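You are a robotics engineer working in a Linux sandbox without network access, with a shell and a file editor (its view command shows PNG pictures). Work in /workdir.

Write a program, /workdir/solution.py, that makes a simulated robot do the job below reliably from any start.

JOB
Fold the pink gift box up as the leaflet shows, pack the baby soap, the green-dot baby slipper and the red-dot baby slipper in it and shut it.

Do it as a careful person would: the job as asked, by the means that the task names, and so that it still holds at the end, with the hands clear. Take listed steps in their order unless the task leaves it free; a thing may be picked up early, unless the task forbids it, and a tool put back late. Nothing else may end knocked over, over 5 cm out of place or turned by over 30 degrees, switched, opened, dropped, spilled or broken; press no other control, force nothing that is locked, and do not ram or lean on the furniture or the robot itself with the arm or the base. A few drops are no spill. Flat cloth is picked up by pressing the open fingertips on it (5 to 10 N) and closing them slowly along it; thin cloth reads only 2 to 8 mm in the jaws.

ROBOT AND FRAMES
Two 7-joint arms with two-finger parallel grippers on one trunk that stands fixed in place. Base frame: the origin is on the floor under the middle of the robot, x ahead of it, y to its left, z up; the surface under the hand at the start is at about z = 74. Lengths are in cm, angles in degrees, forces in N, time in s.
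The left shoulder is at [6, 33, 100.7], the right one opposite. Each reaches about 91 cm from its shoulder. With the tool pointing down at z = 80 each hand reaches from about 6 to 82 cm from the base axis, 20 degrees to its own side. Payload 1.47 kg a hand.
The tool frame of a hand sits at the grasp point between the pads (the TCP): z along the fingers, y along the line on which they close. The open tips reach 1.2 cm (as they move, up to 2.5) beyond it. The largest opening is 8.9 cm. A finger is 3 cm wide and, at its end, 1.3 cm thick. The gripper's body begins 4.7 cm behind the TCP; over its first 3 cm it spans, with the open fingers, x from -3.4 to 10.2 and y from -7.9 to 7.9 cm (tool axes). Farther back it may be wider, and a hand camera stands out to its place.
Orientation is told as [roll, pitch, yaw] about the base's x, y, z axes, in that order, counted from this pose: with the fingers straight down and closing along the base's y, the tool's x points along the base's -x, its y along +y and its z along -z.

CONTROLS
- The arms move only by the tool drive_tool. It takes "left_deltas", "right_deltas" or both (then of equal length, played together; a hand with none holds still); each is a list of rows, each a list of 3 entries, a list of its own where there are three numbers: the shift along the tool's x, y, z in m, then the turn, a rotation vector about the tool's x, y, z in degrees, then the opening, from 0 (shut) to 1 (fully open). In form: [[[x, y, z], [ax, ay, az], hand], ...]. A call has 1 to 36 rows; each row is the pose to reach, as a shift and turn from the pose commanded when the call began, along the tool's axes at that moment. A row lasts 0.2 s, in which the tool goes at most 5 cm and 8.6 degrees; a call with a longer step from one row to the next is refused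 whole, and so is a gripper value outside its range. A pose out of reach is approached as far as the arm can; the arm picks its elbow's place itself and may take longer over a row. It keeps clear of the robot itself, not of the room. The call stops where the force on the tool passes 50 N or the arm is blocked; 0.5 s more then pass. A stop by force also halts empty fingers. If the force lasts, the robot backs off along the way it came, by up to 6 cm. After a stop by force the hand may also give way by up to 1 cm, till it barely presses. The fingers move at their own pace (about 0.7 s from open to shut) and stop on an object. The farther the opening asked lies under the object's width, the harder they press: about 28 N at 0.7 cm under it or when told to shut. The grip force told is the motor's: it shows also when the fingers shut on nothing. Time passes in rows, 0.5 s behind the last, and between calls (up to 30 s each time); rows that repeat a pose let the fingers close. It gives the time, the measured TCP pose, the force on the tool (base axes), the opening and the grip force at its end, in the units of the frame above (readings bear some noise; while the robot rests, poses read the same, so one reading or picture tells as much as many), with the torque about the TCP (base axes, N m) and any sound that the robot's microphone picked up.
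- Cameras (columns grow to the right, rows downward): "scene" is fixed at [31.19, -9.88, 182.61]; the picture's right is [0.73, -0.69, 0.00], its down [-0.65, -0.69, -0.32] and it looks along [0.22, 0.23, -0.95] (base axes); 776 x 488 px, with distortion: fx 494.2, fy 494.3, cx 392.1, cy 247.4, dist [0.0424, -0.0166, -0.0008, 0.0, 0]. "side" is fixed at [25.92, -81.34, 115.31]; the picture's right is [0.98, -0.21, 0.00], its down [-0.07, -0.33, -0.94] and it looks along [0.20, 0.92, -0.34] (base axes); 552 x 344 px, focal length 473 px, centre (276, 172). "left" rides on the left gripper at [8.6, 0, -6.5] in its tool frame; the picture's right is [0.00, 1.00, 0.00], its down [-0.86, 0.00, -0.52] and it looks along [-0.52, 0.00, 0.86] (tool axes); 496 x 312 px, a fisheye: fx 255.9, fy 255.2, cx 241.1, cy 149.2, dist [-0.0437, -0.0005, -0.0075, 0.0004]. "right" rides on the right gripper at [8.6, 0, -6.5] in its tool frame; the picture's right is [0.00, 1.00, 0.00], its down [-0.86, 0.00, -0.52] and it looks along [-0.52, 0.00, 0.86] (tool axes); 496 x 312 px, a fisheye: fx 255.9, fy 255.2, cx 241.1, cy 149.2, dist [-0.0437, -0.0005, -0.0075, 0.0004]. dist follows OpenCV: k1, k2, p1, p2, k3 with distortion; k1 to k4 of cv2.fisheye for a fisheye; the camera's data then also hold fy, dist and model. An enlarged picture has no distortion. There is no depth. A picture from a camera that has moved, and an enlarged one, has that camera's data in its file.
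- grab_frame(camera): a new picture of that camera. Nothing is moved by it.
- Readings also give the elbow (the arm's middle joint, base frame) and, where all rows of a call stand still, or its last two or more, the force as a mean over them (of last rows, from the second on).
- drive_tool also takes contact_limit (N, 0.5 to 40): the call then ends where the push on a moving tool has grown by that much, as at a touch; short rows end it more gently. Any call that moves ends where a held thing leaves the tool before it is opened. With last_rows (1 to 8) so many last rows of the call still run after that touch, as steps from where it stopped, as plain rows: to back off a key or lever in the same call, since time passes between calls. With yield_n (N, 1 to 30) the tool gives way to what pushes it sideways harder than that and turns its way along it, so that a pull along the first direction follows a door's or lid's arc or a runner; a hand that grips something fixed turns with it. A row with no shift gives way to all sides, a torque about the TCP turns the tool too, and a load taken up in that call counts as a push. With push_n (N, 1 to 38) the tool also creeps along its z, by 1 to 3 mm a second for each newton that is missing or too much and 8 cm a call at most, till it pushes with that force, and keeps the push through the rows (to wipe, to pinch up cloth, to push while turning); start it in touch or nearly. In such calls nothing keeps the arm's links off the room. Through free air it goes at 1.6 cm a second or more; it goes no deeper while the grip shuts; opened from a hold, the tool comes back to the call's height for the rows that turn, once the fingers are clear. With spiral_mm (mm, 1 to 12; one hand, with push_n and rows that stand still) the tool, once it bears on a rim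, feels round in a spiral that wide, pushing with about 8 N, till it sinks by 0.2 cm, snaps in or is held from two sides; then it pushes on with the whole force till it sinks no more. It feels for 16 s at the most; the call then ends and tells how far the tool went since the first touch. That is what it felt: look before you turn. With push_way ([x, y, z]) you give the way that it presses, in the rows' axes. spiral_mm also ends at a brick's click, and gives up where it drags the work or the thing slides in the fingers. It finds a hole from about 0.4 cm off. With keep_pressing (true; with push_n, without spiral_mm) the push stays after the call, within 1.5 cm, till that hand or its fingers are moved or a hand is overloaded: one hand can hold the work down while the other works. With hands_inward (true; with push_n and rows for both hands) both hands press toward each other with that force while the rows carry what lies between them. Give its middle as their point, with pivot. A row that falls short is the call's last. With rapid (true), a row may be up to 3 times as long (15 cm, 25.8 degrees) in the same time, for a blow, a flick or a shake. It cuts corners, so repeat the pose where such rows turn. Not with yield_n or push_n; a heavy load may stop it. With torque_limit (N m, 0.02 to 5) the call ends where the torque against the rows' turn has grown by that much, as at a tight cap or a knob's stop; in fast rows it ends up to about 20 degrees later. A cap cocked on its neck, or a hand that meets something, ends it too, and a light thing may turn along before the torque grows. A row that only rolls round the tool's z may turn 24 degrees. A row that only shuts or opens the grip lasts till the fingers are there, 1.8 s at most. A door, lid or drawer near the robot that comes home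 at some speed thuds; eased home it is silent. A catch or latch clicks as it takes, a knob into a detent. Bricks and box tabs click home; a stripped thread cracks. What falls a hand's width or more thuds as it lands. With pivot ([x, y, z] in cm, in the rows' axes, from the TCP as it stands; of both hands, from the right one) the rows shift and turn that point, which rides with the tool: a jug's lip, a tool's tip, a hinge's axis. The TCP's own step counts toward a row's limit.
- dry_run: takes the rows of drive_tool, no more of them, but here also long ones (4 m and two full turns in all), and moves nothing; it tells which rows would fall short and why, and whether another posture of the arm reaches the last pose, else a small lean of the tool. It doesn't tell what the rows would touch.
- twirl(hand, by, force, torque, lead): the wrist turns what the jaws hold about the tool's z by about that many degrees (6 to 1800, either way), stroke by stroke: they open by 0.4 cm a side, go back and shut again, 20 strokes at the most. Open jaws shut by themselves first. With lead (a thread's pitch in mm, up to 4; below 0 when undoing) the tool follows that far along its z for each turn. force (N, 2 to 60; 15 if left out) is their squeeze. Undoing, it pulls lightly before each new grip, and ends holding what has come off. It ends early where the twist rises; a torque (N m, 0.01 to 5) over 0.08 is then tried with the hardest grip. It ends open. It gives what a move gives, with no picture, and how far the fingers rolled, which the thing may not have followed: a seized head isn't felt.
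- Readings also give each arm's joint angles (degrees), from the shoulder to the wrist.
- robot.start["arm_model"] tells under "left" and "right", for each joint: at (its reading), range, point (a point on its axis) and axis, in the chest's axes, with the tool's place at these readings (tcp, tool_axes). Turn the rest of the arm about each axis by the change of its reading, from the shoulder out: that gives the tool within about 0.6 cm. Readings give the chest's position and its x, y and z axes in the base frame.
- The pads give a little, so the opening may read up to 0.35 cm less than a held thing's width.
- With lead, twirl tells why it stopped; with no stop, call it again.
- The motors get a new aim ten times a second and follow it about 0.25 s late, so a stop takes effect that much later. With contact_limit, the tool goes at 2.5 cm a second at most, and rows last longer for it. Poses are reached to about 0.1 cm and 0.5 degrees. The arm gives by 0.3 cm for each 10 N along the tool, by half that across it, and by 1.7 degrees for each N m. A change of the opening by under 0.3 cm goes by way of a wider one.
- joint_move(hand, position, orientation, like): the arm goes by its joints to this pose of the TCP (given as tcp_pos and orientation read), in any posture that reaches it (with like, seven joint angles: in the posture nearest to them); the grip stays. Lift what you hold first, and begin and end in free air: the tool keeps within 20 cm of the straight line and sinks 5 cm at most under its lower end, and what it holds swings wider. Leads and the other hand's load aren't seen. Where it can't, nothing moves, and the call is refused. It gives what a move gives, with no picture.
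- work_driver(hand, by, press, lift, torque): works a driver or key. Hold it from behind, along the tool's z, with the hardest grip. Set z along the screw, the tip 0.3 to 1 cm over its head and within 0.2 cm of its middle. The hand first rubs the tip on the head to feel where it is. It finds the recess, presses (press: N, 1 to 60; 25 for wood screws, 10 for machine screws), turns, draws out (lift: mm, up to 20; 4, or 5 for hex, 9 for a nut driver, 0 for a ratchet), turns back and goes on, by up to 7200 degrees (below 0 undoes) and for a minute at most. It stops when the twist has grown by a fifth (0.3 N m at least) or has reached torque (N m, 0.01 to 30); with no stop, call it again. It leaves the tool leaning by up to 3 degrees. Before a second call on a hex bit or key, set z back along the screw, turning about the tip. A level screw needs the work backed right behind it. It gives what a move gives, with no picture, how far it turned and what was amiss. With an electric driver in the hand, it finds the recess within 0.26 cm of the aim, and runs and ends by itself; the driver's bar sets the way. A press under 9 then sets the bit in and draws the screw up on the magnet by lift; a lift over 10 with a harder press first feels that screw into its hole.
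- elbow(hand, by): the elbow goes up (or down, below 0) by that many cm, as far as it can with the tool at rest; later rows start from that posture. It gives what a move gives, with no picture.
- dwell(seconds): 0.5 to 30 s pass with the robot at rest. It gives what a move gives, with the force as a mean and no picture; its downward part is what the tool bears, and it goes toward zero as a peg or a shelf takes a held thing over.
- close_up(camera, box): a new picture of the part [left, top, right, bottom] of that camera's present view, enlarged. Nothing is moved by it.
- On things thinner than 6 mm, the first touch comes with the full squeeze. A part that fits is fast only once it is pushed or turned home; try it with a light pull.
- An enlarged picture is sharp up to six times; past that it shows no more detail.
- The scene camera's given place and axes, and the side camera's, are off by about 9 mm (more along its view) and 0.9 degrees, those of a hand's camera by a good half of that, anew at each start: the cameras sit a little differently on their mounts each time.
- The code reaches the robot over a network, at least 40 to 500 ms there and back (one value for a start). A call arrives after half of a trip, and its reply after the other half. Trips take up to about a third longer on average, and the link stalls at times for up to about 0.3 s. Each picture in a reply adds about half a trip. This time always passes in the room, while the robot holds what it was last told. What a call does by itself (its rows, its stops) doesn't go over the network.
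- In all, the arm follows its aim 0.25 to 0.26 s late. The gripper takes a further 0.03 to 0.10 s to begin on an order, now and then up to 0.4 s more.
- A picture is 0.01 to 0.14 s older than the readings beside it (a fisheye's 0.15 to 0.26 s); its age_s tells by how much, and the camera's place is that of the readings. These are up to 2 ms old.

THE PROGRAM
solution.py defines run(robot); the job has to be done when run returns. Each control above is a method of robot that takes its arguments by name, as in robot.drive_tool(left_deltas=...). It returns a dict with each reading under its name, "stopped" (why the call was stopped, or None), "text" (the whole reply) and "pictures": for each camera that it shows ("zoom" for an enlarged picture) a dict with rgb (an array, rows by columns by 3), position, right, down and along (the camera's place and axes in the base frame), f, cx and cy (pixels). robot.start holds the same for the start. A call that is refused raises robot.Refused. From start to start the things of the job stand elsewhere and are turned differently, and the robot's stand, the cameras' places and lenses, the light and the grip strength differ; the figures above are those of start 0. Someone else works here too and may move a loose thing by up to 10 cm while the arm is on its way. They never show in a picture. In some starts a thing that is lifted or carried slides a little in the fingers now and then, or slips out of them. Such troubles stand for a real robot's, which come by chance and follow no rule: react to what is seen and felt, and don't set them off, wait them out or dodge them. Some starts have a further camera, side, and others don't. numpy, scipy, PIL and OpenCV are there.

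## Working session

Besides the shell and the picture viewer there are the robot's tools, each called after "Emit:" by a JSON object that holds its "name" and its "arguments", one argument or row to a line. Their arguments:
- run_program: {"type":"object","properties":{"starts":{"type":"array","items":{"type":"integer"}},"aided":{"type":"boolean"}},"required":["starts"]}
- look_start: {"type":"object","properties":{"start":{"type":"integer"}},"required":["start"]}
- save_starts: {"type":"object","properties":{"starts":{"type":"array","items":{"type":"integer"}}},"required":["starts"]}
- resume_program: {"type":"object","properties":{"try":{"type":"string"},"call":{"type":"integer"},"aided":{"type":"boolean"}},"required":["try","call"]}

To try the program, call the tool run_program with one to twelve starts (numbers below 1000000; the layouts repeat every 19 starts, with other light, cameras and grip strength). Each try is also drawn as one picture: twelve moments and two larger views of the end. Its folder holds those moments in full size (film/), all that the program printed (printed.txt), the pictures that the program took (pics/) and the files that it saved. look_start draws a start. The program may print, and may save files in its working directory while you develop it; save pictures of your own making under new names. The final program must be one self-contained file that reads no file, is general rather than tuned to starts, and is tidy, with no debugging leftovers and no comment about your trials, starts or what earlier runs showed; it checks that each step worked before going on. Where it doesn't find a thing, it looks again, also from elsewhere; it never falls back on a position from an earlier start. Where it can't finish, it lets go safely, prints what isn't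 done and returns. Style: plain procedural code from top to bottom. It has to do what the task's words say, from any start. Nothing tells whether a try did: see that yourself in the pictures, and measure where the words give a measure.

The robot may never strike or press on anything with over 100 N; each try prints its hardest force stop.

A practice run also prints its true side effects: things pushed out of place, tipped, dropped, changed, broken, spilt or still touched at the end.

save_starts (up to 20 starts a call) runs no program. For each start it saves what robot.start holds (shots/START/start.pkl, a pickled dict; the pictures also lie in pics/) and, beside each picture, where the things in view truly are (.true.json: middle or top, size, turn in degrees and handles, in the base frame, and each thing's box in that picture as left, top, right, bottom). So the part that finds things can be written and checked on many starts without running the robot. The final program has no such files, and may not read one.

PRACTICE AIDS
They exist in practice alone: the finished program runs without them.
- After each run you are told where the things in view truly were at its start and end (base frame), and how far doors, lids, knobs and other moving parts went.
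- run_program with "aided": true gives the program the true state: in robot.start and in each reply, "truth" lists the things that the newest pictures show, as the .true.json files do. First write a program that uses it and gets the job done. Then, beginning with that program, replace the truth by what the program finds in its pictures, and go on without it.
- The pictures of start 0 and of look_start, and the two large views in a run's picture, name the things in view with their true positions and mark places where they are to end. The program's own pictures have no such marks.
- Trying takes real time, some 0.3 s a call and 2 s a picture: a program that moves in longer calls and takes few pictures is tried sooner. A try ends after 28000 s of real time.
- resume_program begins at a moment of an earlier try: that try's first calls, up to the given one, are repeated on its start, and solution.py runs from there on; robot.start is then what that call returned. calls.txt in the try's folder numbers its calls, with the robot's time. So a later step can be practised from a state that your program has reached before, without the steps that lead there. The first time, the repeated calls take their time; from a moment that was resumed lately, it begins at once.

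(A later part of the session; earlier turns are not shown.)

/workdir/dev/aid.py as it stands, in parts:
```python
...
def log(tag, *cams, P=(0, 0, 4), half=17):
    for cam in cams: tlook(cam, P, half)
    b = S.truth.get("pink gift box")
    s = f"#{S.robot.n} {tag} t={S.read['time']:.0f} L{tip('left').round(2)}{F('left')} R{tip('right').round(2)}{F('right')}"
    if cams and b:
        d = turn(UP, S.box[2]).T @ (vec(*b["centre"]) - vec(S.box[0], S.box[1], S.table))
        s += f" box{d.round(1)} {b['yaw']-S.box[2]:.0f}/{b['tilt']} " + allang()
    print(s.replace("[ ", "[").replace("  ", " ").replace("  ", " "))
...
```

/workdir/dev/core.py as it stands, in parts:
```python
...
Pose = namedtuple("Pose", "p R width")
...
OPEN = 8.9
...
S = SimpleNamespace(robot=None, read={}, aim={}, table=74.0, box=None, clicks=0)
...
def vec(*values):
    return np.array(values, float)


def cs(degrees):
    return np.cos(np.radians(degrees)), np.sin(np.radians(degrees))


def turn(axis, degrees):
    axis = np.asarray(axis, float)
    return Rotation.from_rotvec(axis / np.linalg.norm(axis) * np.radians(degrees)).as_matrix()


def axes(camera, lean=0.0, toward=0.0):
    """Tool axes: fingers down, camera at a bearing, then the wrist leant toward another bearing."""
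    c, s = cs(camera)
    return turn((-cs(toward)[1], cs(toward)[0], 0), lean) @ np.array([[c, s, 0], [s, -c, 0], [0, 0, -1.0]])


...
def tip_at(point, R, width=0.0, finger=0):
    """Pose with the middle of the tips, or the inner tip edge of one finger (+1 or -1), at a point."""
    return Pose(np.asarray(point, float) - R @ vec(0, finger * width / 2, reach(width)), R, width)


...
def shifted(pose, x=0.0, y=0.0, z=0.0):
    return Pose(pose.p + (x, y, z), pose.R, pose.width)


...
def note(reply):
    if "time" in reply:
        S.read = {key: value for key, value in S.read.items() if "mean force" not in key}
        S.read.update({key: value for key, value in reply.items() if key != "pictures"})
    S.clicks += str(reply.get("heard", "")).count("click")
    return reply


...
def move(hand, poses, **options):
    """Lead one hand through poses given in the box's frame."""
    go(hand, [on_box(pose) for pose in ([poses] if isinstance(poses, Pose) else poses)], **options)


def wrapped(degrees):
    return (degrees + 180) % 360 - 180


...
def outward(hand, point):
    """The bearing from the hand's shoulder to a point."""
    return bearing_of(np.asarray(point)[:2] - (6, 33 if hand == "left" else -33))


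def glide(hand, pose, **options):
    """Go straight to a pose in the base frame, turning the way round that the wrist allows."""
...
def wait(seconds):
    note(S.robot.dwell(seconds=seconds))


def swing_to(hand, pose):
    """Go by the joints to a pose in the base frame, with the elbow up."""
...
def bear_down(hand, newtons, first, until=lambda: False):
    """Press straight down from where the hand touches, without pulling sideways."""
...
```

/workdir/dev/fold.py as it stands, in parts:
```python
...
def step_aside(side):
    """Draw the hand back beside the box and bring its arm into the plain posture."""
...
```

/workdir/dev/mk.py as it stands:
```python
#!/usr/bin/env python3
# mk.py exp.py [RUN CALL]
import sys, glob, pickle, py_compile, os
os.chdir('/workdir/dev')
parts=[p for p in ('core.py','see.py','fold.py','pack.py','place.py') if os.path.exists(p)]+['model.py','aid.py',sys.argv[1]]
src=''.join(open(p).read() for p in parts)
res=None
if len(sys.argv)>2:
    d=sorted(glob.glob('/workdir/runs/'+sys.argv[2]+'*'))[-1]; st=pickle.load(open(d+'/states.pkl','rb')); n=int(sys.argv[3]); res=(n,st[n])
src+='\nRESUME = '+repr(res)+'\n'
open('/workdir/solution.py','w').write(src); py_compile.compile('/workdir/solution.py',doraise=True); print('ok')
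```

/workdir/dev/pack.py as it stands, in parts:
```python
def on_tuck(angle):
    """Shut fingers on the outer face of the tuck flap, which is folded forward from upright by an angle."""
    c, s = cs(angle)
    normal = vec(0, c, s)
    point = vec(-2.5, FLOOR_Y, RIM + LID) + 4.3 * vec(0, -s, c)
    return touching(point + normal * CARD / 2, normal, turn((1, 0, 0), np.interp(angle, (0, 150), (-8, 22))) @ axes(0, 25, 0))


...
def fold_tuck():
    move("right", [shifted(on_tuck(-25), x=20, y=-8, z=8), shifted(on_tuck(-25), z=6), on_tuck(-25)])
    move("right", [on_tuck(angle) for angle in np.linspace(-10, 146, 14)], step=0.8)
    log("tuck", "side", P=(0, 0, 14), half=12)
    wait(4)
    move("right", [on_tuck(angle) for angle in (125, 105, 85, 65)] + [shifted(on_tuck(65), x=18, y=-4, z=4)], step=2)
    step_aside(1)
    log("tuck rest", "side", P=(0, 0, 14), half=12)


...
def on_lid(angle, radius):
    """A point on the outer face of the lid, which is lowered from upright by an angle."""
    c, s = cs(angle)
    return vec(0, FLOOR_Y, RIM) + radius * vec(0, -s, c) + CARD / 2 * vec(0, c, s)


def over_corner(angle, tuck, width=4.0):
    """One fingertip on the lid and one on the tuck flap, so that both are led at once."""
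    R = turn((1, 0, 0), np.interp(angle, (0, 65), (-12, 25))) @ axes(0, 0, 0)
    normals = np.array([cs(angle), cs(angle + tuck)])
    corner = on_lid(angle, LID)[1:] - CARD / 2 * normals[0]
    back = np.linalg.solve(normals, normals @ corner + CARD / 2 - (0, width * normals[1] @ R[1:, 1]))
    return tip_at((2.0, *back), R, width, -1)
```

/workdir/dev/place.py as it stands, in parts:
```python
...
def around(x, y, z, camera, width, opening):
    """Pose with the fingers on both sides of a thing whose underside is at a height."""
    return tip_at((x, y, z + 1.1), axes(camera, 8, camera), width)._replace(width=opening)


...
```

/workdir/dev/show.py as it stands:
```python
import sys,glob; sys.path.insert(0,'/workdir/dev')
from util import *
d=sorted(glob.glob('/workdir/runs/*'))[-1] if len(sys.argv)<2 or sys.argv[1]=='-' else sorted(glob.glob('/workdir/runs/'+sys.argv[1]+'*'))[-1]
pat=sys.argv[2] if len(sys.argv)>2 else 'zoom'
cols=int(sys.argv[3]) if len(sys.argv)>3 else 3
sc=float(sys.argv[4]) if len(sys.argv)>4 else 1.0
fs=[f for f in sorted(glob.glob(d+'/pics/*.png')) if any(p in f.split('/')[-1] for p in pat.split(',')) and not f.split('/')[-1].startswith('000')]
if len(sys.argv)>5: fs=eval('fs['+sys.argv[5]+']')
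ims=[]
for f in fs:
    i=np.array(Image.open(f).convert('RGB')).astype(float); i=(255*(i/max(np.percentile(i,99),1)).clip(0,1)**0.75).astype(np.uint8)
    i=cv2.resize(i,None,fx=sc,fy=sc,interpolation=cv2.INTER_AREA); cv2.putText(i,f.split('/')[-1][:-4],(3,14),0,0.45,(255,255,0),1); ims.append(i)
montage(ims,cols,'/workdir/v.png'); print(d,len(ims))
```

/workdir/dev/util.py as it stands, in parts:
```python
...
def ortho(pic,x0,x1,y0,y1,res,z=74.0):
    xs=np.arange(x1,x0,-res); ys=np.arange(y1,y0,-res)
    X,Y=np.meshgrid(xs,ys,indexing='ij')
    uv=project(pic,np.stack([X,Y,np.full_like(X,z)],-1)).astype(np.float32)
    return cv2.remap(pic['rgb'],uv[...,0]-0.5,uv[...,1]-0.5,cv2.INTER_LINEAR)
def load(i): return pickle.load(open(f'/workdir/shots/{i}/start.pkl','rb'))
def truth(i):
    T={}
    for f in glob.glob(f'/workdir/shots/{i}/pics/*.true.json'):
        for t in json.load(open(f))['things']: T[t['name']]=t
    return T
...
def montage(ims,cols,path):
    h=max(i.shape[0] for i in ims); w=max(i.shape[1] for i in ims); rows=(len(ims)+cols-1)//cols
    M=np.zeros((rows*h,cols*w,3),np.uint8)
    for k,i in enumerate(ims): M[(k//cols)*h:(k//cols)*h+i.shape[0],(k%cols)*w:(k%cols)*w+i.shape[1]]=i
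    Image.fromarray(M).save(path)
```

```bash
cd /workdir; python3 dev/show.py - zoom 3 0.8 -6:
```

```text
/workdir/runs/065_start10 6
```

View /workdir/v.png

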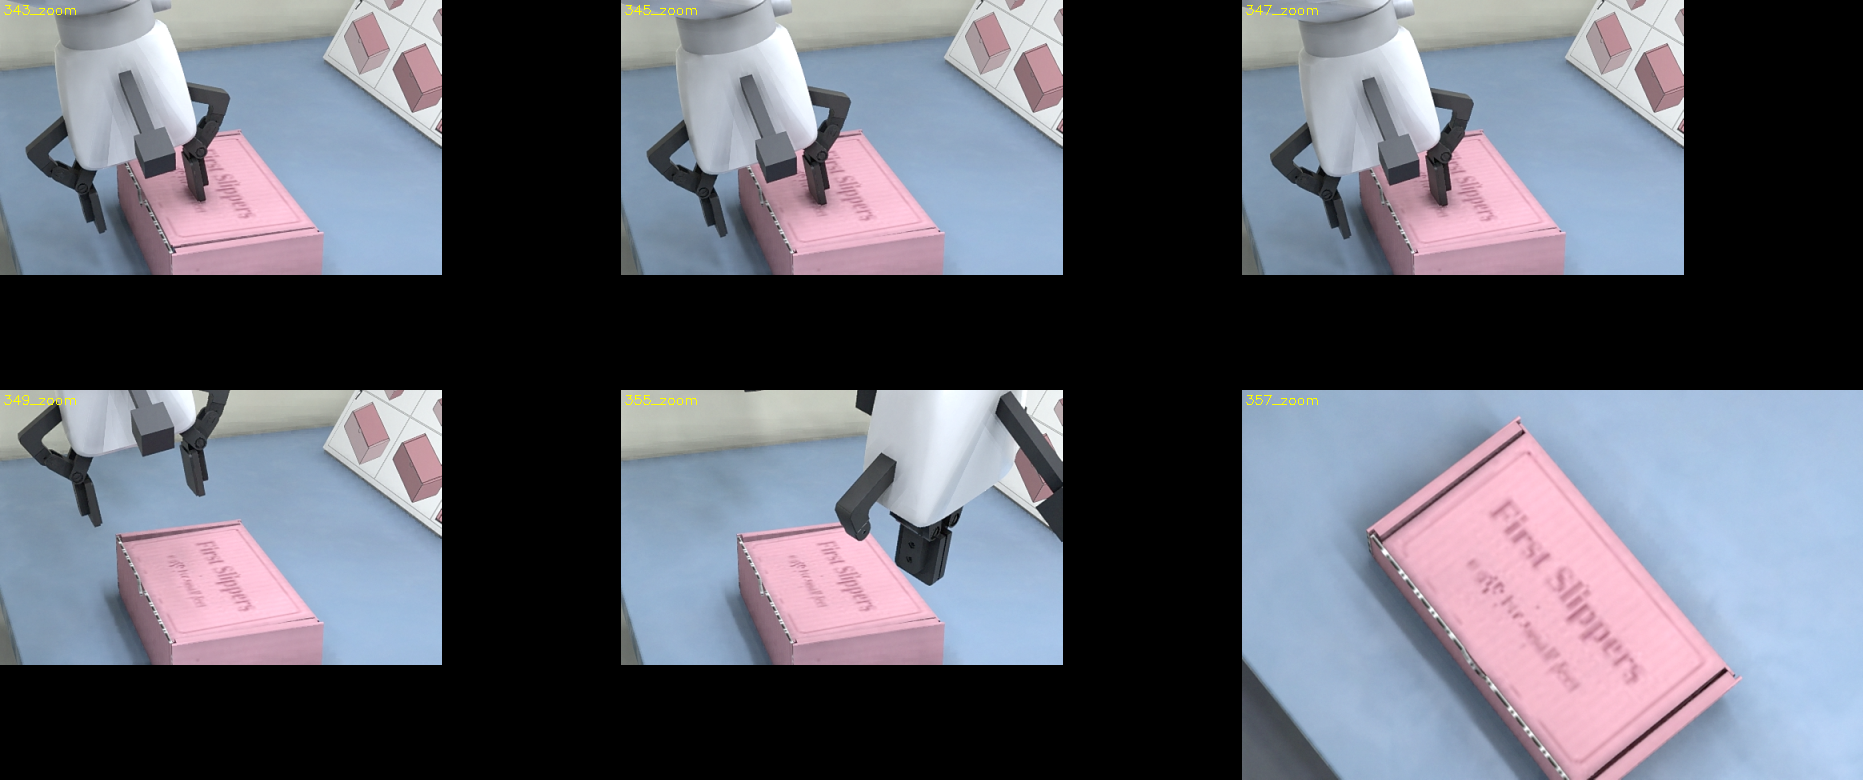

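```bash
cd /workdir/dev; cat e10.py; cat lay.py; cat > t3.py <<'EOF'
from util import *
import sys
rows=[]
for k in (3,12):
    D=pickle.load(open(glob.glob(f'/workdir/runs/056_start{k}/survey.pkl')[0],'rb'))
    print(k,[(v[0],v[1]) for v in D['views']], D.keys())
    for v in D['views'][:4]: rows.append(v[2]['rgb'])
    for v in D['views'][:4]: rows.append(ortho(v[2],5,105,-60,64,0.25)[:312+88])
montage(rows,4,'/workdir/v.png')
print({k:(v if k!='rgb' else v.shape) for k,v in D['views'][0][2].items()})
EOF
python3 t3.py
```

```text
def eye_at(x, y, height, bearing, lean=25):
    R = axes(bearing, lean, bearing + 180)
    return Pose(vec(x, y, S.table + height) - R @ vec(8.6, 0, -6.5), R, OPEN)


def main():
    S.model = S.robot.start["arm_model"]
    data = {"views": []}
    def shot(hand, tag):
        drive({hand: [S.aim[hand]]}, rest=1)
        r = note(S.robot.grab_frame(camera=hand))
        data["views"].append((tag, hand, r["pictures"][hand], dict(S.read)))
    def go(hand, pose):
        swing_to(hand, pose)
        print(hand[0], np.round(S.read[hand + "_joint angles"]).astype(int), np.round(S.read[hand + "_elbow"]).astype(int), end="; ")
    try:
        go("right", eye_at(55, -22, 48, 20))
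        go("left", eye_at(55, 24, 48, -20))
        shot("left", "A"); shot("right", "A")
        go("left", eye_at(42, 14, 38, -165))
        shot("left", "B")
        go("left", eye_at(45, 30, 40, -20))
        go("right", eye_at(42, -10, 38, 165))
        shot("right", "B")
        for name, hand in (("red-dot baby slipper", "right"), ("green-dot baby slipper", "left"), ("baby soap", "left")):
            if name not in S.truth: continue
            c = S.truth[name]["centre"]
            b = 100 if hand == "right" else -100
            if hand == "left": b = 60 if c[1] > 30 else -60
            go(hand, eye_at(c[0], c[1], 26, b, 28))
            shot(hand, name)
    finally:
        data["truth"] = S.truth
        data["start"] = S.robot.start["pictures"]
        pickle.dump(data, open("survey.pkl", "wb"))
from util import *
ims=[]
for i in range(19):
    s=load(i); T=truth(i); pic=s['pictures']['scene']
    res=0.42
    im=ortho(pic,5,105,-65,65,res).copy()
    im=(255*(im/np.percentile(im,99)).clip(0,1)**0.8).astype(np.uint8)
    def uv(x,y): return (int((65-y)/res),int((105-x)/res))
    for n,t in T.items():
        if 'pink gift box ' in n: continue
        if 'centre' in t and 'size' in t:
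            c=np.array(t['centre'][:2]); a=np.radians(t.get('yaw',0)); R=np.array([[np.cos(a),-np.sin(a)],[np.sin(a),np.cos(a)]]); h=np.array(t['size'][:2])/2
            P=[uv(*(c+R@(h*k))) for k in ((1,1),(1,-1),(-1,-1),(-1,1))]
            cv2.polylines(im,[np.array(P)],True,(255,0,0) if 'red' in n else (0,200,0) if 'green' in n else (255,255,0),1)
    for x in (25,50,75): cv2.line(im,uv(x,2),uv(x,-2),(0,0,0),1)
    cv2.putText(im,str(i),(3,14),0,0.5,(255,255,0),1); ims.append(im)
    print(i,'side' in s['pictures'],{n[:5]:(round(t['centre'][0]),round(t['centre'][1]),round(t['yaw'])) for n,t in T.items() if 'pink gift box ' not in n and 'centre' in t})
montage(ims,5,'/workdir/v.png')
3 [('A', 'left'), ('A', 'right'), ('B', 'left'), ('B', 'right'), ('red-dot baby slipper', 'right'), ('green-dot baby slipper', 'left'), ('baby soap', 'left')] dict_keys(['views', 'truth', 'start'])
12 [('A', 'left'), ('A', 'right'), ('B', 'left'), ('B', 'right'), ('red-dot baby slipper', 'right'), ('green-dot baby slipper', 'left'), ('baby soap', 'left')] dict_keys(['views', 'truth', 'start'])
{'position': array([ 54.93,  24.08, 121.93]), 'right': array([-3.412e-01, -9.400e-01, -2.000e-04]), 'down': array([-0.9343,  0.3391,  0.1101]), 'along': array([-0.1035,  0.0378, -0.9939]), 'f': 255.9, 'cx': 241.1, 'cy': 149.2, 'fy': 255.2, 'dist': array([-0.0437, -0.0005, -0.0075,  0.0004]), 'model': 'fisheye', 'age_s': 0.16, 'rgb': (312, 496, 3)}
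```

View /workdir/v.png

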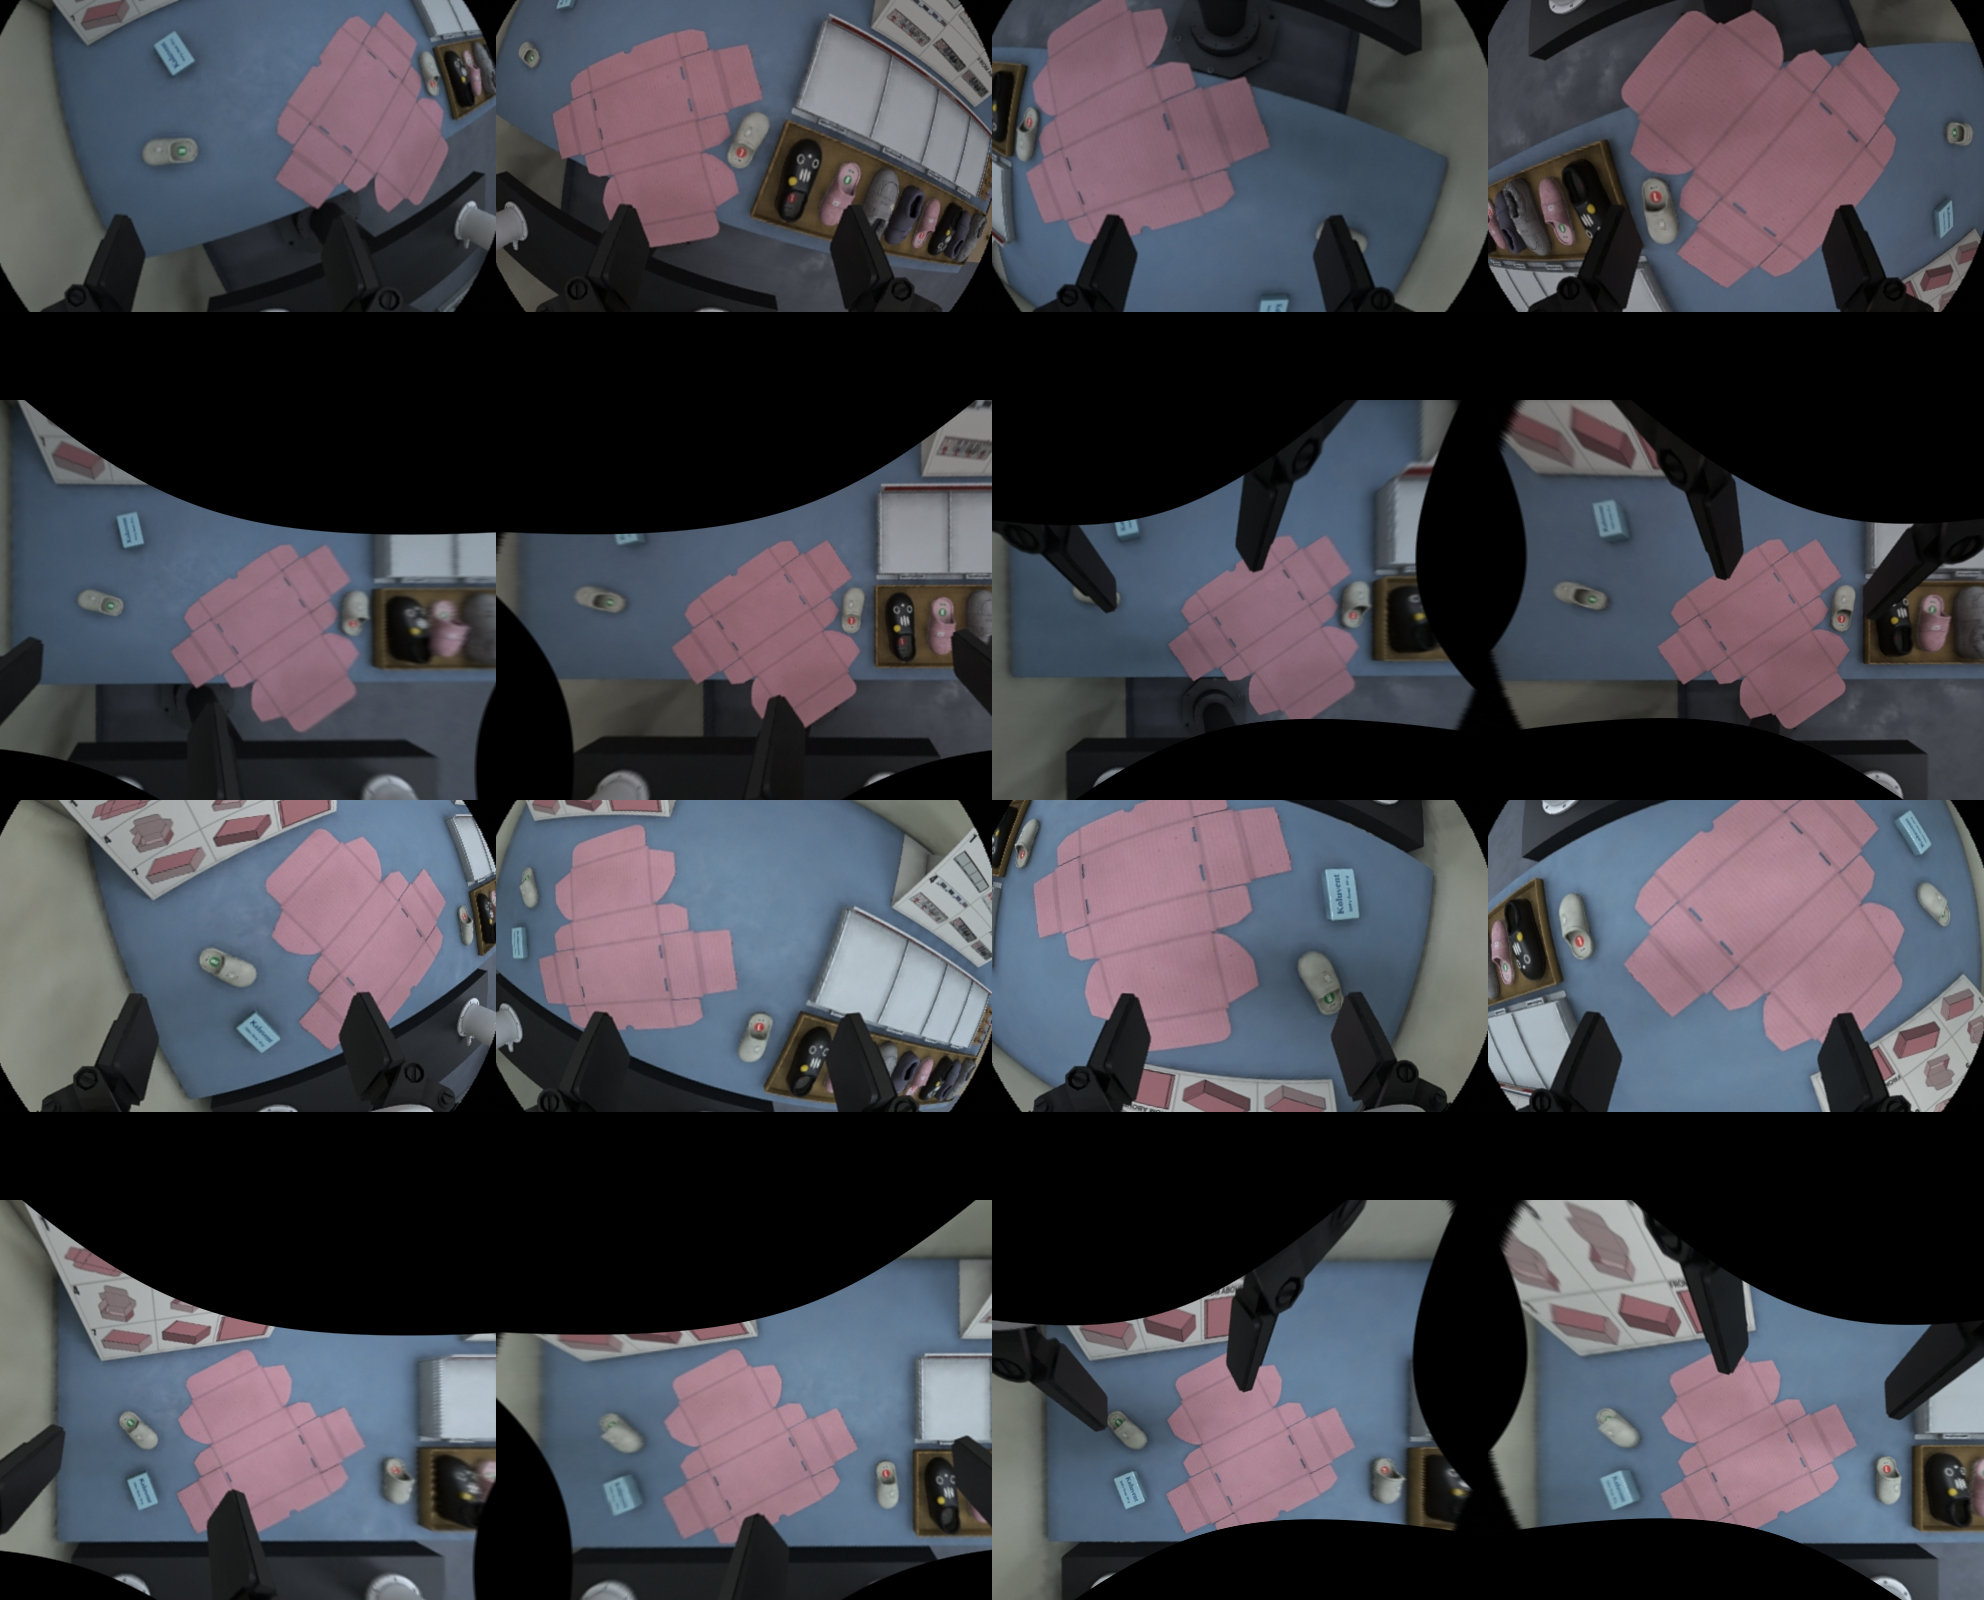

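```bash
cd /workdir/dev; python3 - <<'EOF'
s=open('pack.py').read()
s=s.replace("np.linspace(-10, 146, 14)","np.linspace(-10, 118, 13)").replace("(125, 105, 85, 65)] + [shifted(on_tuck(65)","(100, 80, 55)] + [shifted(on_tuck(55)")
s+='''

def on_lid_top(angle, width, lean):
    return tip_at(on_lid(angle, 7.9) + (2, 0, 0), turn((1, 0, 0), lean) @ axes(0), width, -1)


def lower_lid():
    """Lead the lid down with the tuck flap bent in, until that is behind the front wall; then press the lid home."""
    start = over_corner(0, 66)
    move("right", [shifted(start, x=16, y=-4, z=8), shifted(start, y=0.6, z=5), shifted(start, y=0.6, z=2)], step=2.5)
    move("right", [start, over_corner(0, 92), over_corner(3, 116)], step=0.5)
    move("right", [over_corner(angle, np.interp(angle, (30, 60), (116, 121))) for angle in np.linspace(8, 70, 14)], step=0.5)
    log("cage", "side", P=(0, 0, 9), half=12)
    move("right", [on_lid_top(*stage) for stage in ((71, 4.6, 25), (72, 5.5, 24), (73, 6.5, 22), (74, 7.5, 19), (76, 8, 15), (84, 8, 10), (92, 8, 10))], step=0.4, rest=2)
    bear_down("right", 7, 0.3)
    log("shut", "side", P=(0, 0, 9), half=12)
    move("right", [on_lid_top(80, 8, 10), shifted(on_lid_top(80, 8, 10), z=8)], step=1.5)
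    step_aside(1)
'''
open('pack.py','w').write(s)
EOF
cat > e10.py <<'EOF'


def eye_at(x, y, height, bearing, lean=25):
    R = axes(bearing, lean, bearing + 180)
    return Pose(vec(x, y, S.table + height) - R @ vec(8.6, 0, -6.5), R, OPEN)


def main():
    S.model = S.robot.start["arm_model"]
    data = {"views": []}
    def shot(hand, tag):
        r = note(S.robot.grab_frame(camera=hand))
        data["views"].append((tag, hand, r["pictures"][hand], dict(S.read)))
    def J(hand): return f"{hand[0]}{np.round(S.read[hand + '_joint angles']).astype(int)}{np.round(S.read[hand + '_elbow']).astype(int)}"
    try:
        for tag, (x, y, h, b) in zip("ABC", ((55, 23, 48, 20), (42, 18, 38, 165), (48, 14, 44, 90))):
            swing_to("right", eye_at(x, -y, h, b)); swing_to("left", eye_at(x, y, h, -b))
            wait(0.5)
            shot("left", tag); shot("right", tag)
        for name, hand, off in (("red-dot baby slipper", "right", 90), ("green-dot baby slipper", "left", 90), ("baby soap", "left", 0)):
            if name not in S.truth: print("no", name); continue
            t = S.truth[name]; x, y = t["centre"][:2]; heading = t["yaw"] + off
            camera = min((heading, heading + 180), key=lambda b: abs(wrapped(b - outward(hand, (x, y)) - (45 if hand == "right" else -45))))
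            glide(hand, around(x - 5 * cs(camera)[0], y - 5 * cs(camera)[1], S.table + 13, camera, 5, OPEN)._replace(R=axes(camera)), rest=2)
            shot(hand, name); data[name] = J(hand)
    finally:
        data["truth"] = S.truth
        data["start"] = S.robot.start["pictures"]
        pickle.dump(data, open("survey.pkl", "wb"))
EOF
./mk.py e10.py
```

```text
ok
```

Emit:
{"name": "run_program", "arguments": {
  "starts": [19,22,36],
  "aided": true
}}

```text
start 19: the program ran to its end; ended at 41 s after 21 calls; force stops 0; side effects: none; picture: runs/066_start19/film.png
truly, at the start (base frame, cm): pink gift box middle [57.2, 3.2, 74.1], turned -174.0 degrees; baby soap middle [55.0, 37.5, 75.2], turned 138.0 degrees; pink gift box inside top [57.2, 2.8, 74.3], turned -174.0 degrees; green-dot baby slipper middle [41.8, 34.4, 75.6], turned 129.0 degrees; red-dot baby slipper middle [39.9, -26.6, 75.6], turned -101.0 degrees; pink gift box right back ear middle [44.9, -7.1, 74.1], turned to 0.0 degrees (shut 90.0, open 0.0); pink gift box right inner wall middle [36.7, 1.2, 74.1], turned to 0.0 degrees (shut 90.0, open 0.0); pink gift box right wall top middle [40.0, 1.5, 74.1], turned to 0.0 degrees (shut 90.0, open 0.0); pink gift box right outer wall middle [43.4, 1.8, 74.1], turned to 0.0 degrees (shut 90.0, open 0.0); pink gift box right lid wing middle [47.1, -16.3, 74.1], turned to 0.0 degrees (shut 90.0, open 0.0); pink gift box right front ear middle [43.1, 10.9, 74.1], turned to -0.0 degrees (shut 90.0, open 0.0); pink gift box back wall middle [58.1, -6.0, 74.1], turned to -0.0 degrees (shut 90.0, open 0.0); pink gift box lid middle [59.0, -15.0, 74.1], turned to -0.0 degrees (shut 90.0, open 0.0); pink gift box front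 wall middle [56.3, 12.3, 74.1], turned to 0.0 degrees (shut 90.0, open 0.0); pink gift box tuck flap middle [59.8, -23.6, 74.1], turned to -0.0 degrees (shut 90.0, open 0.0)
truly, at the end (base frame, cm): pink gift box middle [57.2, 3.2, 74.1], turned -174.0 degrees; baby soap middle [55.0, 37.5, 75.2], turned 138.0 degrees; pink gift box inside top [57.2, 2.8, 74.3], turned -174.0 degrees; green-dot baby slipper middle [41.8, 34.4, 75.6], turned 129.0 degrees; red-dot baby slipper middle [39.9, -26.6, 75.6], turned -101.0 degrees; pink gift box right lid wing middle [47.1, -16.3, 74.1], turned to 0.0 degrees (shut 90.0, open 0.0); small left-foot black cat slipper middle [43.8, -41.1, 77.0], turned 94.0 degrees; pink gift box right back ear middle [44.9, -7.1, 74.1], turned to 0.0 degrees (shut 90.0, open 0.0); pink gift box tuck flap middle [59.8, -23.6, 74.1], turned to -0.0 degrees (shut 90.0, open 0.0); small right-foot pink mule middle [43.8, -50.8, 76.5], turned -95.0 degrees; pink gift box lid middle [59.0, -15.0, 74.1], turned to -0.0 degrees (shut 90.0, open 0.0); pink gift box right inner wall middle [36.7, 1.2, 74.1], turned to 0.0 degrees (shut 90.0, open 0.0); pink gift box right wall top middle [40.0, 1.5, 74.1], turned to 0.0 degrees (shut 90.0, open 0.0); pink gift box right outer wall middle [43.4, 1.8, 74.1], turned to 0.0 degrees (shut 90.0, open 0.0); pink gift box front wall middle [56.3, 12.3, 74.1], turned to 0.0 degrees (shut 90.0, open 0.0); pink gift box back wall middle [58.1, -6.0, 74.1], turned to -0.0 degrees (shut 90.0, open 0.0)
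truly, parts that move: pink gift box right back ear turns from 90 (shut) to 0 (open) degrees: 0 at the start, 0 to 0 on the way, 0 at the end; pink gift box right inner wall turns from 90 (shut) to 0 (open) degrees: 0 at the start, 0 to 0 on the way, 0 at the end; pink gift box right wall top turns from 90 (shut) to 0 (open) degrees: 0 at the start, 0 to 0 on the way, 0 at the end; pink gift box right outer wall turns from 90 (shut) to 0 (open) degrees: 0 at the start, 0 to 0 on the way, 0 at the end; pink gift box right lid wing turns from 90 (shut) to 0 (open) degrees: 0 at the start, 0 to 0 on the way, 0 at the end; pink gift box right front ear turns from 90 (shut) to 0 (open) degrees: -0 at the start, -0 to -0 on the way, -0 at the end; pink gift box back wall turns from 90 (shut) to 0 (open) degrees: -0 at the start, -0 to -0 on the way, -0 at the end; pink gift box lid turns from 90 (shut) to 0 (open) degrees: -0 at the start, -0 to -0 on the way, -0 at the end

start 22: the program ran to its end; ended at 35 s after 21 calls; force stops 0; side effects: none; picture: runs/066_start22/film.png
truly, at the start (base frame, cm): pink gift box middle [51.9, -2.0, 74.1], turned 124.0 degrees; baby soap middle [72.6, 30.2, 75.2], turned 13.0 degrees; pink gift box inside top [51.6, -2.2, 74.3], turned 124.0 degrees; green-dot baby slipper middle [55.3, 37.7, 75.6], turned 163.0 degrees; red-dot baby slipper middle [52.5, -24.6, 75.6], turned 83.0 degrees; pink gift box lid middle [36.8, -12.3, 74.1], turned to -0.0 degrees (shut 90.0, open 0.0); pink gift box back wall middle [44.3, -7.2, 74.1], turned to -0.0 degrees (shut 90.0, open 0.0); pink gift box right lid wing middle [30.0, -2.5, 74.1], turned to 0.0 degrees (shut 90.0, open 0.0); pink gift box right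 inner wall middle [40.3, 15.0, 74.1], turned to 0.0 degrees (shut 90.0, open 0.0); pink gift box right back ear middle [36.9, 3.8, 74.1], turned to 0.0 degrees (shut 90.0, open 0.0); pink gift box tuck flap middle [29.7, -17.2, 74.1], turned to -0.0 degrees (shut 90.0, open 0.0); pink gift box right wall top middle [42.1, 12.3, 74.1], turned to 0.0 degrees (shut 90.0, open 0.0); pink gift box left lid wing middle [43.5, -22.2, 74.1], turned to 0.0 degrees (shut 90.0, open 0.0); pink gift box right outer wall middle [44.1, 9.5, 74.1], turned to 0.0 degrees (shut 90.0, open 0.0); pink gift box left back ear middle [51.9, -18.1, 74.1], turned to 0.0 degrees (shut 90.0, open 0.0); pink gift box right front ear middle [51.9, 14.0, 74.1], turned to -0.0 degrees (shut 90.0, open 0.0)
truly, at the end (base frame, cm): pink gift box middle [51.9, -2.0, 74.1], turned 124.0 degrees; baby soap middle [72.6, 30.2, 75.2], turned 13.0 degrees; pink gift box inside top [51.6, -2.2, 74.3], turned 124.0 degrees; green-dot baby slipper middle [55.3, 37.7, 75.6], turned 163.0 degrees; red-dot baby slipper middle [52.5, -24.6, 75.6], turned 83.0 degrees; pink gift box left lid wing middle [43.5, -22.2, 74.1], turned to 0.0 degrees (shut 90.0, open 0.0); pink gift box left back ear middle [51.9, -18.1, 74.1], turned to 0.0 degrees (shut 90.0, open 0.0); small left-foot black cat slipper middle [48.8, -36.1, 77.0], turned 94.0 degrees; pink gift box left wall top middle [61.6, -16.3, 74.1], turned to 0.0 degrees (shut 90.0, open 0.0); pink gift box left outer wall middle [59.7, -13.5, 74.1], turned to 0.0 degrees (shut 90.0, open 0.0); pink gift box lid middle [36.8, -12.3, 74.1], turned to -0.0 degrees (shut 90.0, open 0.0); pink gift box left inner wall middle [63.5, -19.0, 74.1], turned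 to 0.0 degrees (shut 90.0, open 0.0); pink gift box back wall middle [44.3, -7.2, 74.1], turned to -0.0 degrees (shut 90.0, open 0.0); pink gift box tuck flap middle [29.7, -17.2, 74.1], turned to -0.0 degrees (shut 90.0, open 0.0); small right-foot pink mule middle [48.7, -45.8, 76.5], turned -95.0 degrees; gift box leaflet middle [94.1, 27.7, 87.3], turned -91.0 degrees
truly, parts that move: pink gift box lid turns from 90 (shut) to 0 (open) degrees: -0 at the start, -0 to -0 on the way, -0 at the end; pink gift box back wall turns from 90 (shut) to 0 (open) degrees: -0 at the start, -0 to -0 on the way, -0 at the end; pink gift box right lid wing turns from 90 (shut) to 0 (open) degrees: 0 at the start, 0 to 0 on the way, 0 at the end; pink gift box right inner wall turns from 90 (shut) to 0 (open) degrees: 0 at the start, 0 to 0 on the way, 0 at the end; pink gift box right back ear turns from 90 (shut) to 0 (open) degrees: 0 at the start, 0 to 0 on the way, 0 at the end; pink gift box tuck flap turns from 90 (shut) to 0 (open) degrees: -0 at the start, -0 to -0 on the way, -0 at the end; pink gift box right wall top turns from 90 (shut) to 0 (open) degrees: 0 at the start, 0 to 0 on the way, 0 at the end; pink gift box left lid wing turns from 90 (shut) to 0 (open) degrees: 0 at the start, 0 to 0 on the way, 0 at the end

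start 36: the program ran to its end; ended at 37 s after 21 calls; force stops 0; side effects: none; picture: runs/066_start36/film.png
truly, at the start (base frame, cm): pink gift box middle [32.0, 5.4, 74.1], turned -106.0 degrees; baby soap middle [46.8, 47.9, 75.2], turned 76.0 degrees; pink gift box inside top [32.3, 5.2, 74.3], turned -106.0 degrees; green-dot baby slipper middle [51.1, 33.3, 75.6], turned -53.0 degrees; red-dot baby slipper middle [40.9, -23.2, 75.6], turned 56.0 degrees; pink gift box right back ear middle [37.1, -9.9, 74.1], turned to 0.0 degrees (shut 90.0, open 0.0); pink gift box right lid wing middle [46.3, -11.2, 74.1], turned to 0.0 degrees (shut 90.0, open 0.0); pink gift box back wall middle [40.8, 2.8, 74.1], turned to -0.0 degrees (shut 90.0, open 0.0); pink gift box right outer wall middle [28.2, -8.0, 74.1], turned to 0.0 degrees (shut 90.0, open 0.0); pink gift box left inner wall middle [37.6, 25.2, 74.1], turned to 0.0 degrees (shut 90.0, open 0.0); pink gift box right wall top middle [27.2, -11.3, 74.1], turned to 0.0 degrees (shut 90.0, open 0.0); pink gift box lid middle [49.5, 0.4, 74.1], turned to -0.0 degrees (shut 90.0, open 0.0); pink gift box left wall top middle [36.7, 22.0, 74.1], turned to 0.0 degrees (shut 90.0, open 0.0); pink gift box left outer wall middle [35.8, 18.7, 74.1], turned to 0.0 degrees (shut 90.0, open 0.0); pink gift box right inner wall middle [26.3, -14.5, 74.1], turned to 0.0 degrees (shut 90.0, open 0.0); pink gift box left front ear middle [26.9, 20.6, 74.1], turned to -0.0 degrees (shut 90.0, open 0.0)
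truly, at the end (base frame, cm): pink gift box middle [32.0, 5.4, 74.1], turned -106.0 degrees; baby soap middle [46.8, 47.9, 75.2], turned 76.0 degrees; pink gift box inside top [32.3, 5.2, 74.3], turned -106.0 degrees; green-dot baby slipper middle [51.1, 33.3, 75.6], turned -53.0 degrees; red-dot baby slipper middle [40.9, -23.2, 75.6], turned 56.0 degrees; small left-foot black cat slipper middle [33.8, -36.1, 77.0], turned 94.0 degrees; pink gift box right lid wing middle [46.3, -11.2, 74.1], turned to 0.0 degrees (shut 90.0, open 0.0); pink gift box right back ear middle [37.1, -9.9, 74.1], turned to 0.0 degrees (shut 90.0, open 0.0); pink gift box right inner wall middle [26.3, -14.5, 74.1], turned to 0.0 degrees (shut 90.0, open 0.0); small right-foot pink mule middle [33.7, -45.8, 76.5], turned -95.0 degrees; pink gift box right wall top middle [27.2, -11.3, 74.1], turned to 0.0 degrees (shut 90.0, open 0.0); pink gift box right outer wall middle [28.2, -8.0, 74.1], turned to 0.0 degrees (shut 90.0, open 0.0); pink gift box lid middle [49.5, 0.4, 74.1], turned to -0.0 degrees (shut 90.0, open 0.0); pink gift box tuck flap middle [57.9, -2.0, 74.1], turned to -0.0 degrees (shut 90.0, open 0.0); pink gift box back wall middle [40.8, 2.8, 74.1], turned to -0.0 degrees (shut 90.0, open 0.0); gift box leaflet middle [77.4, 37.6, 87.3], turned -89.0 degrees
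truly, parts that move: pink gift box right back ear turns from 90 (shut) to 0 (open) degrees: 0 at the start, 0 to 0 on the way, 0 at the end; pink gift box right lid wing turns from 90 (shut) to 0 (open) degrees: 0 at the start, 0 to 0 on the way, 0 at the end; pink gift box back wall turns from 90 (shut) to 0 (open) degrees: -0 at the start, -0 to -0 on the way, -0 at the end; pink gift box right outer wall turns from 90 (shut) to 0 (open) degrees: 0 at the start, 0 to 0 on the way, 0 at the end; pink gift box left inner wall turns from 90 (shut) to 0 (open) degrees: 0 at the start, 0 to 0 on the way, 0 at the end; pink gift box right wall top turns from 90 (shut) to 0 (open) degrees: 0 at the start, 0 to 0 on the way, 0 at the end; pink gift box lid turns from 90 (shut) to 0 (open) degrees: -0 at the start, -0 to -0 on the way, -0 at the end; pink gift box left wall top turns from 90 (shut) to 0 (open) degrees: 0 at the start, 0 to 0 on the way, 0 at the end
```

```bash
cd /workdir/dev; cat > t3.py <<'EOF'
from util import *
rows=[]
for k in (19,22,36):
    D=pickle.load(open(f'/workdir/runs/066_start{k}/survey.pkl','rb'))
    print(k,[D[n] for n in D if 'baby' in n])
    rows+=[cv2.resize(v[2]['rgb'],None,fx=.75,fy=.75,interpolation=cv2.INTER_AREA) for v in D['views']]+[cv2.resize(D['start']['scene']['rgb'],(372,234))]
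montage(rows,5,'/workdir/v.png')
EOF
python3 t3.py
```

```text
19 ['r[-13 -32  27 154  16  56  11][ -5 -28 128]', 'l[-23 -27  25 151  14  54  30][ -2  27 129]', 'l[-23   3  13 125  -1  53 -51][ 12  34 130]']
22 ['r[ -6  -4  18 132   1  52  18][  9 -32 130]', 'l[   0   12  -11  113    3   55 -119][ 17  34 128]', 'l[ 19  34 -21  82  13  66   9][ 26  28 122]']
36 ['r[  10  -10    1  138    0   51 -136][  6 -33 131]', 'l[-16  -6  19 134   3  52  38][  8  32 130]', 'l[ -24    3   -1  124    0   53 -129][ 12  36 130]']
```

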